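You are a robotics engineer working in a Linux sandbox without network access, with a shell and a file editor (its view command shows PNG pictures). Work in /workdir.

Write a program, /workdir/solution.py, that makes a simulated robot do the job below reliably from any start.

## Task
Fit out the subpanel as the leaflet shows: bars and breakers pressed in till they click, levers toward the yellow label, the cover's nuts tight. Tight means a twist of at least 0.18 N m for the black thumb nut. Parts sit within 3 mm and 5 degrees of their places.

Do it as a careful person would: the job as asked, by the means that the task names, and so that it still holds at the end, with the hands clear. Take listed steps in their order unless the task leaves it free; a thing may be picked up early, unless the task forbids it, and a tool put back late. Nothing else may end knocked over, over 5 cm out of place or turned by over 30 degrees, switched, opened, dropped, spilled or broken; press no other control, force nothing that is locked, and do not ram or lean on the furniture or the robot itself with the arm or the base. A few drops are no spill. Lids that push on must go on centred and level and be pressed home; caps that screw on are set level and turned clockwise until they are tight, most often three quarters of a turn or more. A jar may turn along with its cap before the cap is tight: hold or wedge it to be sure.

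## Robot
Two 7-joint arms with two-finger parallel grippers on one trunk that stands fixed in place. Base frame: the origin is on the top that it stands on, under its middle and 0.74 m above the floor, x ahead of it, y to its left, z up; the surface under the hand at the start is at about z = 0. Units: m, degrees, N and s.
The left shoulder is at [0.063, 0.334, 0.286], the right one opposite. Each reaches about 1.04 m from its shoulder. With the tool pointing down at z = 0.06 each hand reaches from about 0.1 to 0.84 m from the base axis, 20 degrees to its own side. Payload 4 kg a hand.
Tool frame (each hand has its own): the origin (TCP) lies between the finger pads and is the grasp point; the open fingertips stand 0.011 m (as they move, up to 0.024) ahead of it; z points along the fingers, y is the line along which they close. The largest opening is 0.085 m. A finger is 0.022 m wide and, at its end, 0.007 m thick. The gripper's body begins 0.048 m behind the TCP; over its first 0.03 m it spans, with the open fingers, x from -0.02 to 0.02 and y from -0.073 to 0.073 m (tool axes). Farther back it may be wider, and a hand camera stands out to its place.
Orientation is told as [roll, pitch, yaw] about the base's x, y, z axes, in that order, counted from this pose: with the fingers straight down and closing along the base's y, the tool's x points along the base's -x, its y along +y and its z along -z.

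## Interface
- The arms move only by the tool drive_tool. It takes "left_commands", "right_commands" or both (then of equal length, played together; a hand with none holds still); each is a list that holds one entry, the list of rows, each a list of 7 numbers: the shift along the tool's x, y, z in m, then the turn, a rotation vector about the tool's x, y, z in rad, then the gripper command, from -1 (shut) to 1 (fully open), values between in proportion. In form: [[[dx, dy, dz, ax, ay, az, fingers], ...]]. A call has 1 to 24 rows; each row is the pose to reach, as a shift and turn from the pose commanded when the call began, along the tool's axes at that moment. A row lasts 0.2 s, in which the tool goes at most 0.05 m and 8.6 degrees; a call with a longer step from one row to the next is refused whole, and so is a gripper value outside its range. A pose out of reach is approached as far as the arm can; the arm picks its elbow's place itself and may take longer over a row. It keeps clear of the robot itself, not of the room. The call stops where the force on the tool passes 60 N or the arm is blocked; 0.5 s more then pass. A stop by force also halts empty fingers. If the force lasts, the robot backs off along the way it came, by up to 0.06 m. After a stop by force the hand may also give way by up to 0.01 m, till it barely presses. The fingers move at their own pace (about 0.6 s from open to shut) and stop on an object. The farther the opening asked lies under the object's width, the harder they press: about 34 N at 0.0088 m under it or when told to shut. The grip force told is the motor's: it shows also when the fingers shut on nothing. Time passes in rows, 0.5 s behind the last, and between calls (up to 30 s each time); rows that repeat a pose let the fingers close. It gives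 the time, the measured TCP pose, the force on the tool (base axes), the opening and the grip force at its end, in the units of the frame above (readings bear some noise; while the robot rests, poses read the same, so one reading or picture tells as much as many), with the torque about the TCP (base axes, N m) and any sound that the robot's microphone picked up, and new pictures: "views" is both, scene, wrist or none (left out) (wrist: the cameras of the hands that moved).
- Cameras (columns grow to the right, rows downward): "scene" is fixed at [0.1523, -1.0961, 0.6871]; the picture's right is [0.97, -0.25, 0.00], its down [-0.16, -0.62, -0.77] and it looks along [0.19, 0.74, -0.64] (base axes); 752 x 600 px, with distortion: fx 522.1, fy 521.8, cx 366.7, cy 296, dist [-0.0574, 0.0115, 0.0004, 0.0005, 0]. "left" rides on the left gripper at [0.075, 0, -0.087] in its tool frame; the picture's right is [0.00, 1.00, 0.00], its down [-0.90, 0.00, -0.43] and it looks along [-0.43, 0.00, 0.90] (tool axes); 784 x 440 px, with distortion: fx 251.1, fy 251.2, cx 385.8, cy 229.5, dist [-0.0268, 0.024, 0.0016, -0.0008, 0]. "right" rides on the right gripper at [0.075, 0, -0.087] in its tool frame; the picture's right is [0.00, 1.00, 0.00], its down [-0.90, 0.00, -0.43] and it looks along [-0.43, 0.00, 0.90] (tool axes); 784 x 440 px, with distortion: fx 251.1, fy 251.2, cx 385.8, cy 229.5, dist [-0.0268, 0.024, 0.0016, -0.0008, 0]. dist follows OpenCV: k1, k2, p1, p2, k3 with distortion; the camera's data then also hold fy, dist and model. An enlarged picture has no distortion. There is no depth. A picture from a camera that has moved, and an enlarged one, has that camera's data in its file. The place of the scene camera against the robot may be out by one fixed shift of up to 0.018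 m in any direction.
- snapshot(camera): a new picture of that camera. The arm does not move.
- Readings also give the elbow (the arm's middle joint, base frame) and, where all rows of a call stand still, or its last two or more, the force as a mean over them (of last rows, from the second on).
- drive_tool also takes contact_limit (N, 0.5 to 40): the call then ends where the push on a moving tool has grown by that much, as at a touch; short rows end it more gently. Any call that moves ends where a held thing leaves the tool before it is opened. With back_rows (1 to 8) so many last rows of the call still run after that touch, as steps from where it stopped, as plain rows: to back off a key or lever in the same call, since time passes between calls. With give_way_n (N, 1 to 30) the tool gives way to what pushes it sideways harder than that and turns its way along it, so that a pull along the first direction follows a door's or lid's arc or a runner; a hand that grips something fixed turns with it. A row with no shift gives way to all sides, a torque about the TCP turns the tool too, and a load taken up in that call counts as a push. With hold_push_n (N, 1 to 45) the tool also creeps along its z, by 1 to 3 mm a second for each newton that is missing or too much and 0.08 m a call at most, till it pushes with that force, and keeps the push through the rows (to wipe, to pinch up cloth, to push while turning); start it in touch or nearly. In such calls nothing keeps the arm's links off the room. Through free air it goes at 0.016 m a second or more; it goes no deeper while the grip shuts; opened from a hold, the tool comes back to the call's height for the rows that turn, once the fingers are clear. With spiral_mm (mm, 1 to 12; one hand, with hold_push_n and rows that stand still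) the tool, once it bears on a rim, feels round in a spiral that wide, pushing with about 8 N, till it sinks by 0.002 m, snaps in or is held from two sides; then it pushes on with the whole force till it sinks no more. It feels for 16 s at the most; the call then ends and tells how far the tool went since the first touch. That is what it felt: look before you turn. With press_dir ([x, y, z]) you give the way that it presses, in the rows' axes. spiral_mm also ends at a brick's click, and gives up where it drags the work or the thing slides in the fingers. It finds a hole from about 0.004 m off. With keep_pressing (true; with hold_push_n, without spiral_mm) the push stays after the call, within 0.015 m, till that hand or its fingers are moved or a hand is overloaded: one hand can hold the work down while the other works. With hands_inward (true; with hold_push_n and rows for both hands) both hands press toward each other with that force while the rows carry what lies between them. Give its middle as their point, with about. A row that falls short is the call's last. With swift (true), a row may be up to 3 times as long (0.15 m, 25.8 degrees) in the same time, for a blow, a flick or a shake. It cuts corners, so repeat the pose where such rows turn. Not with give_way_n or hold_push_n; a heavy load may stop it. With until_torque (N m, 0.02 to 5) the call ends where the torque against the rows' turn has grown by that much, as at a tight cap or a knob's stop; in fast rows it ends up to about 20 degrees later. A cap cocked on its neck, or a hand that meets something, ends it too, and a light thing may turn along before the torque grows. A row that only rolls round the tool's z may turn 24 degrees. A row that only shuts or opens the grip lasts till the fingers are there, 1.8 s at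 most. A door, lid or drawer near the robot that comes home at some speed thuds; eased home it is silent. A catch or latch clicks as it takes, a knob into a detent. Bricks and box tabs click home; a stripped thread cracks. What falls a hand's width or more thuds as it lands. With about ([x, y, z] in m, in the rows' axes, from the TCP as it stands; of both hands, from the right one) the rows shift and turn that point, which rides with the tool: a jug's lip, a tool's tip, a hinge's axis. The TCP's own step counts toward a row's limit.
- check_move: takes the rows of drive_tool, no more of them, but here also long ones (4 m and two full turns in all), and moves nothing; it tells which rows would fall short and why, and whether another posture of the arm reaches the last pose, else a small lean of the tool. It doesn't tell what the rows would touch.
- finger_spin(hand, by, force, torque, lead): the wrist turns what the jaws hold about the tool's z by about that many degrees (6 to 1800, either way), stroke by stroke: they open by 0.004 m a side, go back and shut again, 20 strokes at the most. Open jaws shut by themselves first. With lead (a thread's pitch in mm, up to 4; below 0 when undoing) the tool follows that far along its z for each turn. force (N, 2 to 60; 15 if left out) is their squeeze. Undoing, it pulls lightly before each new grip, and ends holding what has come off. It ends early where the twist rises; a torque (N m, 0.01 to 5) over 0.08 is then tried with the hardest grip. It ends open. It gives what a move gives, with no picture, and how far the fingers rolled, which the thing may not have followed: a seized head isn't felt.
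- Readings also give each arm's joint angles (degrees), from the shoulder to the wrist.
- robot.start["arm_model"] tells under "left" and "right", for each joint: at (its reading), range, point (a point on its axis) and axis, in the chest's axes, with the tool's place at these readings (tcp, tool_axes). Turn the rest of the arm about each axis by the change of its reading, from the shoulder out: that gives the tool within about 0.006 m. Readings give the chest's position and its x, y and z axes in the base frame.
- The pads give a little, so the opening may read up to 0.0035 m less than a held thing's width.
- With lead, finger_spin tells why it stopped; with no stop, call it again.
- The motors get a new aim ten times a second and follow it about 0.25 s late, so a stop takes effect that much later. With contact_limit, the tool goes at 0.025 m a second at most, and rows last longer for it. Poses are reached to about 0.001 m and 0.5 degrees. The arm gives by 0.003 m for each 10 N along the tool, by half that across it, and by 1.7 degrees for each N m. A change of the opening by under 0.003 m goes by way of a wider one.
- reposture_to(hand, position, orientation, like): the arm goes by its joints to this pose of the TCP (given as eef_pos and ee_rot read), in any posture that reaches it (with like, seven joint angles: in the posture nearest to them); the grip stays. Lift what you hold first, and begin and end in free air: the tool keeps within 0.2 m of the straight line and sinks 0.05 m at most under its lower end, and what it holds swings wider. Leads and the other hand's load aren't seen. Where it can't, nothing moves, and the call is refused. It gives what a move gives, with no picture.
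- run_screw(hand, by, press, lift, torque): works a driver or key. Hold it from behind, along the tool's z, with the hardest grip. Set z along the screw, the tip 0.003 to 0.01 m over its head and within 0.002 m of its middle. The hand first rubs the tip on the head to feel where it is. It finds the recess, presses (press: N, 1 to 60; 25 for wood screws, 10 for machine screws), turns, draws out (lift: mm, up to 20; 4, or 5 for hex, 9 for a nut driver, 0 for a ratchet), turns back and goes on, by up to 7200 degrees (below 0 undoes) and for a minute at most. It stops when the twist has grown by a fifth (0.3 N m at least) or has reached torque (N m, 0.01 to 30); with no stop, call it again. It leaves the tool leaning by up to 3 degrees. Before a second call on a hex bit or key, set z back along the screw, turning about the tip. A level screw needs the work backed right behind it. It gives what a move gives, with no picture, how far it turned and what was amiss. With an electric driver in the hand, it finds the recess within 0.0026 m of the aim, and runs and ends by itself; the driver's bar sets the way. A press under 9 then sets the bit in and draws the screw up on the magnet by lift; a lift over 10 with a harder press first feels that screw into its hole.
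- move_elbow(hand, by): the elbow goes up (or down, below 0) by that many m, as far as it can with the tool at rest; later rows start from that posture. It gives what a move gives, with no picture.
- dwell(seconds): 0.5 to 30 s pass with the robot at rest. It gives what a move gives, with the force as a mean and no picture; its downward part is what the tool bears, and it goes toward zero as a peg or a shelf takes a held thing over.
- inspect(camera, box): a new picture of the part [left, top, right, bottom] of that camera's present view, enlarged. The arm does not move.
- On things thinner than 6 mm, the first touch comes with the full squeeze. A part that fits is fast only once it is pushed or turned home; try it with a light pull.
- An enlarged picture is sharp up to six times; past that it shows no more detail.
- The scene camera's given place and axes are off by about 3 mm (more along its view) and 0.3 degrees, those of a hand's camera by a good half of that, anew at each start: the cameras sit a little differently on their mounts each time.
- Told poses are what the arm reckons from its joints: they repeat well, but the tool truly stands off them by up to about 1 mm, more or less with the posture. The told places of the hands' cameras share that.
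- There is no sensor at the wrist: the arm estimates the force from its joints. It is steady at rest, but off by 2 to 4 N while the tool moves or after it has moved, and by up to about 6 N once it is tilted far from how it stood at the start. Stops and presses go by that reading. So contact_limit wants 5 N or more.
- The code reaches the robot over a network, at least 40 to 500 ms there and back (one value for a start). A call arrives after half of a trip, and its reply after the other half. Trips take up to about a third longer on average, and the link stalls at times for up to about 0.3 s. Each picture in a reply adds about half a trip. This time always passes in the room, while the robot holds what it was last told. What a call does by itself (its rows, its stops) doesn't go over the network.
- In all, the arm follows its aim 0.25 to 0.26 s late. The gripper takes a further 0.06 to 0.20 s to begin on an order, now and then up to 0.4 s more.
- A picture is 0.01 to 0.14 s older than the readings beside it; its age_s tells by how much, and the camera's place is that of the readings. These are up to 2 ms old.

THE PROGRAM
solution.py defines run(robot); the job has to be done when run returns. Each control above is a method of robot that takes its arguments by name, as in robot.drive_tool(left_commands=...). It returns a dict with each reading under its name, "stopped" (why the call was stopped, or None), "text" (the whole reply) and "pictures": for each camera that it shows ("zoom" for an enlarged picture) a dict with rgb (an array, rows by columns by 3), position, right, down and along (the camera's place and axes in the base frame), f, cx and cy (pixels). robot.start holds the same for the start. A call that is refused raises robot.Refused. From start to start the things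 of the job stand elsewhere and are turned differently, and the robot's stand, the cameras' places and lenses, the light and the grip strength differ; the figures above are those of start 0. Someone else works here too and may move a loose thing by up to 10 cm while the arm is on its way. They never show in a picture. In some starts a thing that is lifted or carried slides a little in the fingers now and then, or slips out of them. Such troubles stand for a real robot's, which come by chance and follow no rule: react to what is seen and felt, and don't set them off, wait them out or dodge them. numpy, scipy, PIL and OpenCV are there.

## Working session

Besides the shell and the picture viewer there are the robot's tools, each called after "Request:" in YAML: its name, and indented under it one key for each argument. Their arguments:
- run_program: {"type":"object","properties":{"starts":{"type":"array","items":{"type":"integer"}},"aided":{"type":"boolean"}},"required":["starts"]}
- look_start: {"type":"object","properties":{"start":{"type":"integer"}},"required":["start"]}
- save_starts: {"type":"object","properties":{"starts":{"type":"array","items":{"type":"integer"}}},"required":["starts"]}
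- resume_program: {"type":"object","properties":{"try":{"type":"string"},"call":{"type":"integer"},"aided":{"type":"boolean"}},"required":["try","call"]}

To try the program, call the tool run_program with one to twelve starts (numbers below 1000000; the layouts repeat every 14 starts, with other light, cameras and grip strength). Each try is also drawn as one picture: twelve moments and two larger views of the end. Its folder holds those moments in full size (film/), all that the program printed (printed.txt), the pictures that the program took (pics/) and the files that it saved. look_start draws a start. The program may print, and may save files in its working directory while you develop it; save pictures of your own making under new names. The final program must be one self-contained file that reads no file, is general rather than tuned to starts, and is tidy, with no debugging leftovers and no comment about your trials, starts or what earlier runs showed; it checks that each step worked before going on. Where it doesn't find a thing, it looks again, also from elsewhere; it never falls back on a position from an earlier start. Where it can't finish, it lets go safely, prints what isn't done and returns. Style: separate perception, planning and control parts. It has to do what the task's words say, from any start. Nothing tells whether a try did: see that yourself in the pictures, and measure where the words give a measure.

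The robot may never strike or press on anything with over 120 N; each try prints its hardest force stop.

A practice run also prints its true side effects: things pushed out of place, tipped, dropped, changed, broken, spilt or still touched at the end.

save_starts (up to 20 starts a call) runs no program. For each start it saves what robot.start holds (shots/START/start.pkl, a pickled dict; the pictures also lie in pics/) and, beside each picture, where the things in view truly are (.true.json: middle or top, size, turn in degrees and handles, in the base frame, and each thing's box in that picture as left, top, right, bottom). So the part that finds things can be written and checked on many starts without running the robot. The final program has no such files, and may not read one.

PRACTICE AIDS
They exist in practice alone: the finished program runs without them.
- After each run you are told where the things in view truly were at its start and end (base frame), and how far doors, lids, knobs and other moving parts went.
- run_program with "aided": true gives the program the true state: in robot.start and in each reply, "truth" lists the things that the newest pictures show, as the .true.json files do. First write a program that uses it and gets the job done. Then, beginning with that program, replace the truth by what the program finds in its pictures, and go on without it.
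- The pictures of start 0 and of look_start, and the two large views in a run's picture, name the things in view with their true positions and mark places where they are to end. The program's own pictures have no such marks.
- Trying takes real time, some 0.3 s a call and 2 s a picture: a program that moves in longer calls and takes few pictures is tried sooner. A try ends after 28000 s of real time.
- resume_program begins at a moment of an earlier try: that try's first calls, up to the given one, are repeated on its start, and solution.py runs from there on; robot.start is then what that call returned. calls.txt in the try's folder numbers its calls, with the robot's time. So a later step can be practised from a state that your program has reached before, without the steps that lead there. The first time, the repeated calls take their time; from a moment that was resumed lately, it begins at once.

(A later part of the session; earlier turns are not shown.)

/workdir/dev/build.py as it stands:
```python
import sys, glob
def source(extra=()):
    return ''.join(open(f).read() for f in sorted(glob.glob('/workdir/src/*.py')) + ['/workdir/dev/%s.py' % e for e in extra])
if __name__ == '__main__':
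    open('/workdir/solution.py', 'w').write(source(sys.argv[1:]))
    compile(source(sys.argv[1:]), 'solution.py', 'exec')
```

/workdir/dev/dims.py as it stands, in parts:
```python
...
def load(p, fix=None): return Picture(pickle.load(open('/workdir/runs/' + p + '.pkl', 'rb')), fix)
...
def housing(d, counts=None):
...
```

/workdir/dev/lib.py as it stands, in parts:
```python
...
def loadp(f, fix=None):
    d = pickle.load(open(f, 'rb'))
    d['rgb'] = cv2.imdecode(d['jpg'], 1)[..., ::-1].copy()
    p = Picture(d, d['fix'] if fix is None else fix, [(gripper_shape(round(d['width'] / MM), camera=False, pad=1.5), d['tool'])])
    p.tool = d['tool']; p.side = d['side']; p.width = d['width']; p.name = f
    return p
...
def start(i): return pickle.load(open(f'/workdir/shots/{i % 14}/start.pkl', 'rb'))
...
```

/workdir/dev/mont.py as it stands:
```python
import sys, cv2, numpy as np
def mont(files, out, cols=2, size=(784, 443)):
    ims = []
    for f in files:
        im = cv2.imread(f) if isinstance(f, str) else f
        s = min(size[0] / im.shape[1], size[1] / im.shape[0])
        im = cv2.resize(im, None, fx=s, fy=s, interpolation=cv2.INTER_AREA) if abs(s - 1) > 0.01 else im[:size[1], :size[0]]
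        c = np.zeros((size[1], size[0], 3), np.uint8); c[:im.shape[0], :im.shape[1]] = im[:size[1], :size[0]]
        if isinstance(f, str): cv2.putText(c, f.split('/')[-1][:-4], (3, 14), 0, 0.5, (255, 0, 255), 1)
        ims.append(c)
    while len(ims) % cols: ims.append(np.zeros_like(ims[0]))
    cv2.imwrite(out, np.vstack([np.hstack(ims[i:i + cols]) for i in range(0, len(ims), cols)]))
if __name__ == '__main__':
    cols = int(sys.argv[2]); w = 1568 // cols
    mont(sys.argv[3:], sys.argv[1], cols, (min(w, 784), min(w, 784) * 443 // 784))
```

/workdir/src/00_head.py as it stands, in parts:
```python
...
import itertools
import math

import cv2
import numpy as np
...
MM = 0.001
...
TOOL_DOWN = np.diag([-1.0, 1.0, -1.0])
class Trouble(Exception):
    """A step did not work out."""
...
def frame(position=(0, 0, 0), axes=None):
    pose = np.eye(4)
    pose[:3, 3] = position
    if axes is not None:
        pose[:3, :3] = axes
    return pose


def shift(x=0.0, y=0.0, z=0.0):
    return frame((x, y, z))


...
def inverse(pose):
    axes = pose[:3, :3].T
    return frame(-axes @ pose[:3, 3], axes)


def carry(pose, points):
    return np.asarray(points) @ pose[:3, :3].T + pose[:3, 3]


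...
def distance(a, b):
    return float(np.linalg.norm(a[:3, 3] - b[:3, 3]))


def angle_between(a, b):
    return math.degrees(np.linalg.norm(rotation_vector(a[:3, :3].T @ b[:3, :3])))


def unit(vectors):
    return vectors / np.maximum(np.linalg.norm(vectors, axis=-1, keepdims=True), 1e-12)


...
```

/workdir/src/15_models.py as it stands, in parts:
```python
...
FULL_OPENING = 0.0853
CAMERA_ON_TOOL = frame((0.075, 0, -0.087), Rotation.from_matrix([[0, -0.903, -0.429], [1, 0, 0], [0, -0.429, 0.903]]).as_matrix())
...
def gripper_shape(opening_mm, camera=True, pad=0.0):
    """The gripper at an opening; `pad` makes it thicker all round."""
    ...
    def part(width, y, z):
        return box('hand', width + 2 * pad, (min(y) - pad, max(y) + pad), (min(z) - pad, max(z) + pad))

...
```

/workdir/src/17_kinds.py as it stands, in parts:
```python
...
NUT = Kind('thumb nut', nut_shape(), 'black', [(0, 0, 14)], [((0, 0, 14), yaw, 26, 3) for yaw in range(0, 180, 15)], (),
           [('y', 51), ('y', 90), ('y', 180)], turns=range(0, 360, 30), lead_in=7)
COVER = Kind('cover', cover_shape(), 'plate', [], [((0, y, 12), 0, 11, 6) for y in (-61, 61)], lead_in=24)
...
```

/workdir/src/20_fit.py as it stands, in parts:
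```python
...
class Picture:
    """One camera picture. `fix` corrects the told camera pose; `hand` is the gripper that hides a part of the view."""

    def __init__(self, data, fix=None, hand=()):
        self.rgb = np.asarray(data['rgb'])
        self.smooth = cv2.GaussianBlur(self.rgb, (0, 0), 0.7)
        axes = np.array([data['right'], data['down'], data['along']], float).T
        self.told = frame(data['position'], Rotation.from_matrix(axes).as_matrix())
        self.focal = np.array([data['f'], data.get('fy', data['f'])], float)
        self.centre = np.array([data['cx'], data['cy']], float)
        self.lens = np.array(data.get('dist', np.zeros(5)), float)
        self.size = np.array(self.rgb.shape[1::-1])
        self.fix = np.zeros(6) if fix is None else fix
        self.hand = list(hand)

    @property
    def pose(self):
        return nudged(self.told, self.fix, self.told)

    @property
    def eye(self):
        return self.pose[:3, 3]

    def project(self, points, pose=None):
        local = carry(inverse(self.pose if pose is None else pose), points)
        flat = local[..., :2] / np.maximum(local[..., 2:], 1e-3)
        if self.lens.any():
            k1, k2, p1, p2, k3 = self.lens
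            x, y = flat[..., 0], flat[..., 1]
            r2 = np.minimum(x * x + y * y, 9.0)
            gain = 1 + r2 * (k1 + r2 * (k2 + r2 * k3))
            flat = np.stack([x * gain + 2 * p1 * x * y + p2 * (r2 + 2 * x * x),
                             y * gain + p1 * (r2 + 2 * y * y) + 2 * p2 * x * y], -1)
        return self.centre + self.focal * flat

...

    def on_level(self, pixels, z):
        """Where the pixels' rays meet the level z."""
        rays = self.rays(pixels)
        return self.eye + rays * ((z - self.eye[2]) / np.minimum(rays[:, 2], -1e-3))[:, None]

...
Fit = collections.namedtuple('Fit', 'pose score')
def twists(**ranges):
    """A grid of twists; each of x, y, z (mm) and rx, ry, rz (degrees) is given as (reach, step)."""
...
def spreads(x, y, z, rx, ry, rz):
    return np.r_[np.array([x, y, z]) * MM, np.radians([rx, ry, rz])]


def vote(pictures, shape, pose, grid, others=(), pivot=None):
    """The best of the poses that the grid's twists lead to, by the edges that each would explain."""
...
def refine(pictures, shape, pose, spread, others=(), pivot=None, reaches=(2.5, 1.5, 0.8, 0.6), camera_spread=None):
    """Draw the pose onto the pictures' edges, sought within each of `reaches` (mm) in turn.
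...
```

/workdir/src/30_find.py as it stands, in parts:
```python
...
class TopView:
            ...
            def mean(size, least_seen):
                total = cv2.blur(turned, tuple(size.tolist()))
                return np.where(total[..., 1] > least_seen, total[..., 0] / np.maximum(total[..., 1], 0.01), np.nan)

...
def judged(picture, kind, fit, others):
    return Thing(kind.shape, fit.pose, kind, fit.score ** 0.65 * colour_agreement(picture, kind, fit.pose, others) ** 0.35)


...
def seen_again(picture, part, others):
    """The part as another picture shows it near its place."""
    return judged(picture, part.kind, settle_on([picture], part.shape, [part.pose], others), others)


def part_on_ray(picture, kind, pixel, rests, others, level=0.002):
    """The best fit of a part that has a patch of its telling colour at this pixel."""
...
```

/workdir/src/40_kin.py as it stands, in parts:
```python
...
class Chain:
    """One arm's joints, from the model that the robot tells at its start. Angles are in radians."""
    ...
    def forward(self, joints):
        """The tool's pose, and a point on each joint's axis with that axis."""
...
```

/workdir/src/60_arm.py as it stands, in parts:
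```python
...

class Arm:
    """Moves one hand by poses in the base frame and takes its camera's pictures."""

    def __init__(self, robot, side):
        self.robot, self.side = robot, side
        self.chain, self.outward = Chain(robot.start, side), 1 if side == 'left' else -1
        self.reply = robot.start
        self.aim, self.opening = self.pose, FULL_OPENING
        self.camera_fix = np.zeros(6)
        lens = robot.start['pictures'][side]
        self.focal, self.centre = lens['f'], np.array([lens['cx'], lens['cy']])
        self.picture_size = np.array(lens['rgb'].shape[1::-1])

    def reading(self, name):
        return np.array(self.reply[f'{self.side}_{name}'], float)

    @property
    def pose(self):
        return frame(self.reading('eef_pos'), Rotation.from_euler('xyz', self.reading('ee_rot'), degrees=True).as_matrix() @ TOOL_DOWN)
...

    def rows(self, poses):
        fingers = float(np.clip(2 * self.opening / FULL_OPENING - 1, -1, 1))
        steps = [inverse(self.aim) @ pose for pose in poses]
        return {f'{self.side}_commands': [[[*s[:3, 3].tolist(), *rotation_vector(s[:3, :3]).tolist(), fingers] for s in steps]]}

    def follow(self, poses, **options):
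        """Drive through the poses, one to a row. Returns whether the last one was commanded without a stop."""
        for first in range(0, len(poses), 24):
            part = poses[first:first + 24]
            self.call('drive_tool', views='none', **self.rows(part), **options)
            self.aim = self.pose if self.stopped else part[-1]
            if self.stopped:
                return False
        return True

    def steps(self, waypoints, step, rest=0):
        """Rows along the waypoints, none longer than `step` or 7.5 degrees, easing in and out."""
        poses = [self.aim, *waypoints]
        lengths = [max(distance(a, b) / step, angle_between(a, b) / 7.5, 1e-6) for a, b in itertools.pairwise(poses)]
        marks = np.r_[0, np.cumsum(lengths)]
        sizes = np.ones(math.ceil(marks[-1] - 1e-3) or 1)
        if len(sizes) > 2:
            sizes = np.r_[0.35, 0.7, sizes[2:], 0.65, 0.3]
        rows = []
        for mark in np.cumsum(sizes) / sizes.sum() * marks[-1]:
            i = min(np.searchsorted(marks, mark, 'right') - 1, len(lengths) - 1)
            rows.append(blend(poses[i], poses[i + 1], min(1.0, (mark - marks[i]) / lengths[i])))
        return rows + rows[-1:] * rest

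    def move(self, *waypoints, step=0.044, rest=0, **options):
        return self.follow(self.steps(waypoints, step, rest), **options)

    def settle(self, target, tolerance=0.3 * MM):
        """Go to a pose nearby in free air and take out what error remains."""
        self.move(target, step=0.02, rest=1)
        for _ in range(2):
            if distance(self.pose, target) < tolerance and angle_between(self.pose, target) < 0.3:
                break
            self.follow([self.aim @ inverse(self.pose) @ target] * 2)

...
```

View /tmp/a.png

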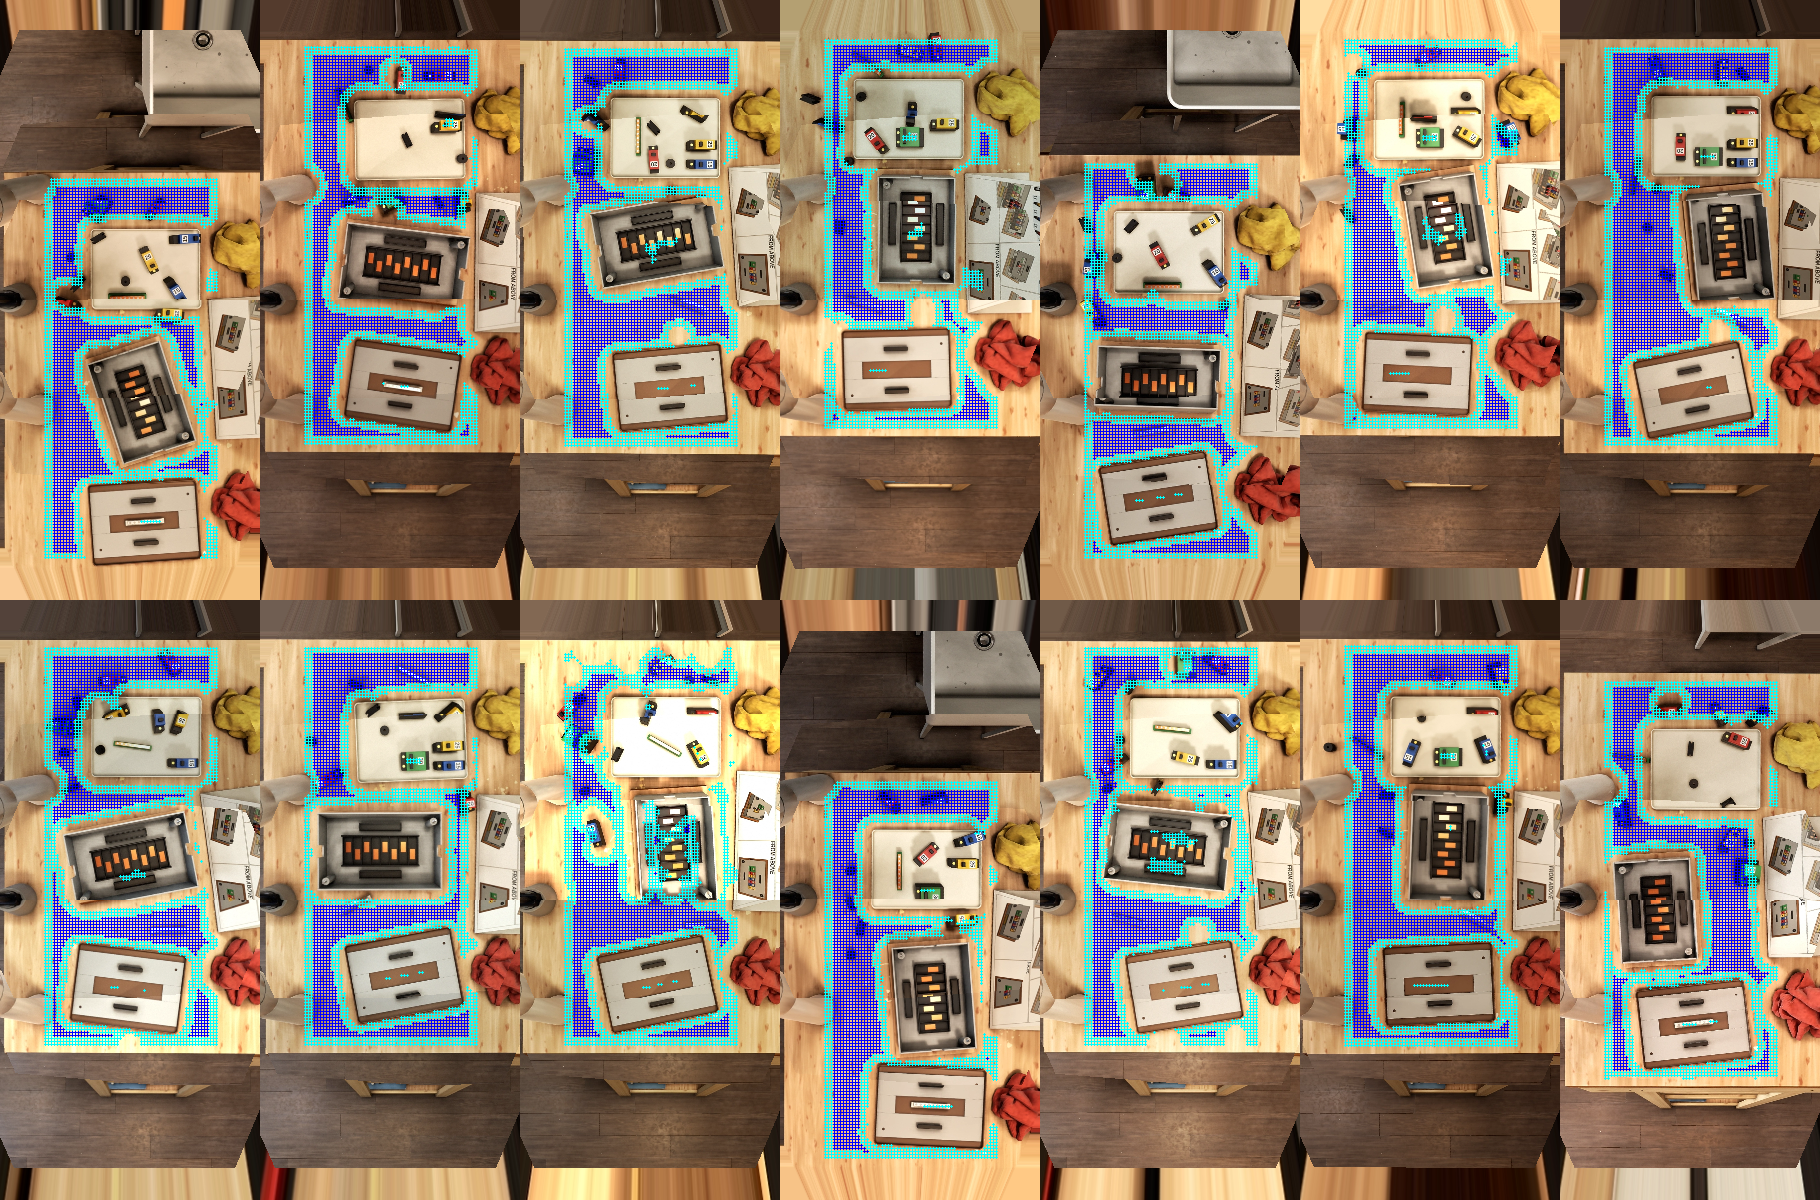

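```bash
cd /workdir; cat > src/35_track.py <<'E'


# ======================================================================================================================
# Perception: following things closely
# ======================================================================================================================

def calibrate(pictures, housing, others):
    """Fit the housing and the camera's place on its hand together, from pictures taken with the hand turned about."""
    guess = vote(pictures[:1], housing.shape, housing.pose, twists(x=(8, 1), y=(8, 1), rz=(2, 0.5)), others)
    return refine(pictures, housing.shape, guess.pose, spreads(5, 5, 0.01, 0.01, 0.01, 3), others,
                  reaches=(4, 3, 2, 1, 0.7, 0.6), camera_spread=spreads(2, 2, 3, 0.3, 0.3, 0.3))


def refit_housing(picture, housing, others, point):
    """The housing as it stands now, most exact at the given point."""
    def from_guess(pose):
        return refine([picture], housing.shape, pose, spreads(2, 2, 0.7, 0.1, 0.1, 0.7), others, frame(point))

    fit = from_guess(housing.pose)
    if fit.score < 0.7:
        wide = from_guess(vote([picture], housing.shape, housing.pose, twists(x=(12, 1.5), y=(12, 1.5), rz=(4, 0.5)), others).pose)
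        fit = wide if wide.score > fit.score + 0.05 else fit
    return fit


def refit_resting(pictures, part, others):
    """A loose part from close by. Where it is not clear how it lies, the other ways are tried too."""
    kind, picture = part.kind, pictures[-1]
    found = seen_again(picture, part, others)
    if len(pictures) == 1 and kind is not COVER and (found.score < 0.6 or kind is NUT):
        pixel = picture.project(carry(found.pose, kind.patches.mean(0)))
        other = part_on_ray(picture, kind, pixel, kind.rests, others)
        found = other if other.score > found.score + 0.06 else found
    if len(pictures) > 1:
        found = judged(picture, kind, refine(pictures, kind.shape, found.pose, spreads(3, 3, 3, 0.1, 0.1, 3), others), others)
    return found


def refit_held(picture, shape, hold, others):
    """A part's pose in the tool's frame. It can slide between the pads and turn about the line along which they close."""
    tool = picture.tool
    fit = refine([picture], shape, tool @ hold, spreads(0.7, 0.7, 0.4, 0.5, 0.8, 0.8), others, tool)
    grid = twists(x=(10, 1), z=(9, 1.5), ry=(15, 1.5))
    slid = refine([picture], shape, vote([picture], shape, tool @ hold, grid, others, tool).pose,
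                  spreads(2, 0.7, 2, 0.5, 4, 1), others, tool)
    fit = slid if slid.score > fit.score + 0.07 else fit
    return Fit(inverse(tool) @ fit.pose, fit.score)
E
python3 - <<'E'
s=open('/workdir/src/60_arm.py').read()
s=s.replace('''class Arm:
    """Moves one hand by poses in the base frame and takes its camera's pictures."""

    def __init__(self, robot, side):
        self.robot, self.side = robot, side
        self.chain, self.outward = Chain(robot.start, side), 1 if side == 'left' else -1
        self.reply = robot.start
        self.aim, self.opening = self.pose, FULL_OPENING
        self.camera_fix = np.zeros(6)
        lens = robot.start['pictures'][side]
''','''class Link:
    """The line to the robot. It keeps the last readings, and whether the last sound was that of a catch taking."""

    def __init__(self, robot):
        self.robot, self.reply, self.clicked = robot, robot.start, False

    def call(self, control, **arguments):
        try:
            self.reply = getattr(self.robot, control)(**arguments)
        except self.robot.Refused as refusal:
            raise Trouble(f'{control} was refused: {refusal}') from None
        for sound in re.findall('snap|click|pop', str(self.reply.get('heard'))):
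            self.clicked = sound != 'pop'
        return self.reply


class Arm:
    """Moves one hand by poses in the base frame and takes its camera's pictures."""

    def __init__(self, link, side):
        self.link, self.side, self.outward = link, side, 1 if side == 'left' else -1
        self.chain = Chain(link.reply, side)
        self.aim, self.opening, self.stopped = self.pose, FULL_OPENING, None
        self.camera_fix, self.calibrated = np.zeros(6), False
        lens = link.reply['pictures'][side]
''')
s=s.replace("np.array(self.reply[f'","np.array(self.link.reply[f'")
a=s.index("    @property\n    def stopped"); b=s.index("    def rows(")
s=s[:a]+'''    def command(self, control, goal, **arguments):
        """Make a call that should end at the goal. Returns whether it got there without a stop."""
        self.stopped = self.link.call(control, **arguments)['stopped']
        self.aim = self.pose if self.stopped or goal is None else goal
        return not self.stopped

'''+s[b:]
a=s.index("        for first in range(0, len(poses), 24):"); b=s.index("    def steps(")
s=s[:a]+'''        parts = (poses[first:first + 24] for first in range(0, len(poses), 24))
        return all(self.command('drive_tool', part[-1], views='none', **self.rows(part), **options) for part in parts)

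'''+s[b:]
a=s.index("    def settle(")
s=s[:a]+'''    def settle(self, target):
        """Go to a pose nearby in free air and take out what error remains."""
        self.move(target, step=0.02, rest=1)
        for _ in range(2):
            if distance(self.pose, target) < 0.3 * MM and angle_between(self.pose, target) < 0.25:
                break
            self.aim = self.pose
            self.follow([target] * 2)

    def lower(self, depth, force):
        """Go straight down slowly until the push has grown by the force. Returns whether it did."""
        return not self.move(shift(z=-depth) @ self.aim, step=1.8 * MM, contact_limit=force)

    def reposture(self, joints):
        pose = self.chain.forward(joints)[0]
        angles = Rotation.from_matrix(pose[:3, :3] @ TOOL_DOWN).as_euler('xyz', degrees=True)
        return self.command('reposture_to', pose, hand=self.side, position=pose[:3, 3].tolist(), orientation=angles.tolist(),
                            like=np.degrees(joints).tolist())

    def set_fingers(self, opening):
        self.opening = min(opening, FULL_OPENING)
        self.follow([self.aim])

    def spin(self, degrees, torque):
        """Turn what is between the fingers down its thread. Returns whether the twist rose to the torque."""
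        self.command('finger_spin', None, hand=self.side, by=degrees, force=25, torque=torque, lead=THREAD_PITCH / MM)
        self.opening = self.width
        return 'torque' in str(self.stopped)

    def look(self, points, margin=0.0):
        """An enlarged picture that holds these points and a margin around them."""
        local = carry(inverse(self.pose @ CAMERA_ON_TOOL), np.atleast_2d(points))
        depth = np.maximum(local[:, 2:], 0.02)
        pixels, border = self.centre + self.focal * local[:, :2] / depth, self.focal * margin / depth + 4
        low, high = (np.clip(v, 0, self.picture_size) for v in ((pixels - border).min(0), (pixels + border).max(0)))
        size = self.picture_size * max(((high - low) / self.picture_size).max(), 1 / 6)
        corner = np.clip((low + high - size) / 2, 0, self.picture_size - size)
        return self.picture(corner, size)

    def look_around(self, share):
        """A picture of a share of the camera's view, on the side away from the fingers."""
        return self.picture(np.array([self.picture_size[0] * (1 - share) / 2, 0]), self.picture_size * share)

    def picture(self, corner, size):
        reply = self.link.call('inspect', camera=self.side, box=[int(round(v)) for v in (*corner, *(corner + size))])
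        return Picture(reply['pictures']['zoom'], self.camera_fix, self.pose, self.width)
'''
open('/workdir/src/60_arm.py','w').write(s)

s=open('/workdir/src/20_fit.py').read()
s=s.replace('''    """One camera picture. `fix` corrects the told camera pose; `hand` is the gripper that hides a part of the view."""

    def __init__(self, data, fix=None, hand=()):''','''    """One picture from a hand's camera. `fix` corrects the told camera pose; the gripper hides a part of the view."""

    def __init__(self, data, fix, tool, opening):''')
s=s.replace('''        self.lens = np.array(data.get('dist', np.zeros(5)), float)
''','')
s=s.replace('''        self.fix = np.zeros(6) if fix is None else fix
        self.hand = list(hand)
''','''        self.fix, self.tool = fix, tool
        self.hand = [(gripper_shape(round(opening / MM), camera=False, pad=1.5), tool)]
''')
a=s.index("        flat = local[..., :2]"); b=s.index("    def on_level")
s=s[:a]+'''        return self.centre + self.focal * local[..., :2] / np.maximum(local[..., 2:], 1e-3)

    def rays(self, pixels):
        flat = (np.asarray(pixels, float).reshape(-1, 2) - self.centre) / self.focal
        return unit(np.c_[flat, np.ones(len(flat))]) @ self.pose[:3, :3].T

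'''+s[b:]
open('/workdir/src/20_fit.py','w').write(s)

s=open('/workdir/src/00_head.py').read()
s=s.replace("import math\n","import math\nimport re\n")
open('/workdir/src/00_head.py','w').write(s)

s=open('/workdir/dev/lib.py').read()
s=s.replace("p = Picture(d, d['fix'] if fix is None else fix, [(gripper_shape(round(d['width'] / MM), camera=False, pad=1.5), d['tool'])])","p = Picture(d, d['fix'] if fix is None else fix, d['tool'], d['width'])")
open('/workdir/dev/lib.py','w').write(s)
E
cat runs/014_start28/pics/009_zoom.json; grep -n "inspect" -A3 runs/013_start3/calls.txt | head -3; python3 - <<'E'
import pickle
d=pickle.load(open('/workdir/shots/3/start.pkl','rb')); print([k for k in d]); print(d['arm_model']['left']['range']); print({k:v for k,v in d['pictures']['left'].items() if k!='rgb'})
E
```

```text
{"position": [0.3199, -0.6747, 0.4269], "right": [-1.0, -0.0008, -0.0009], "down": [-0.0011, 0.9014, 0.433], "along": [0.0004, 0.433, -0.9014], "f": 386.0, "cx": 381.9, "cy": 356.3, "age_s": 0.049}4:4 6.9 s inspect
5-5 8.8 s drive_tool
6-6 12.7 s reposture_to
['stopped', 'text', 'time_s', 'left_eef_pos', 'left_ee_rot', 'left_force', 'left_ft_torque', 'left_gripper_width', 'left_finger_force', 'left_joint angles', 'left_elbow', 'right_eef_pos', 'right_ee_rot', 'right_force', 'right_ft_torque', 'right_gripper_width', 'right_finger_force', 'right_joint angles', 'right_elbow', 'chest position', 'chest axes', 'pictures', 'arm_model']
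[[-175.0, 175.0], [-126.0, 126.0], [-175.0, 175.0], [2.0, 145.0], [-175.0, 175.0], [-117.0, 117.0], [-175.0, 175.0]]
{'position': array([-0.0101,  0.8012,  0.3769]), 'right': array([-0.0025,  1.    ,  0.0013]), 'down': array([0.9033, 0.0017, 0.429 ]), 'along': array([ 0.429 ,  0.0022, -0.9033]), 'f': 251.1, 'cx': 385.8, 'cy': 229.5, 'fy': 251.2, 'dist': array([-0.0268,  0.024 ,  0.0016, -0.0008,  0.    ]), 'model': 'radial', 'age_s': 0.11}
```

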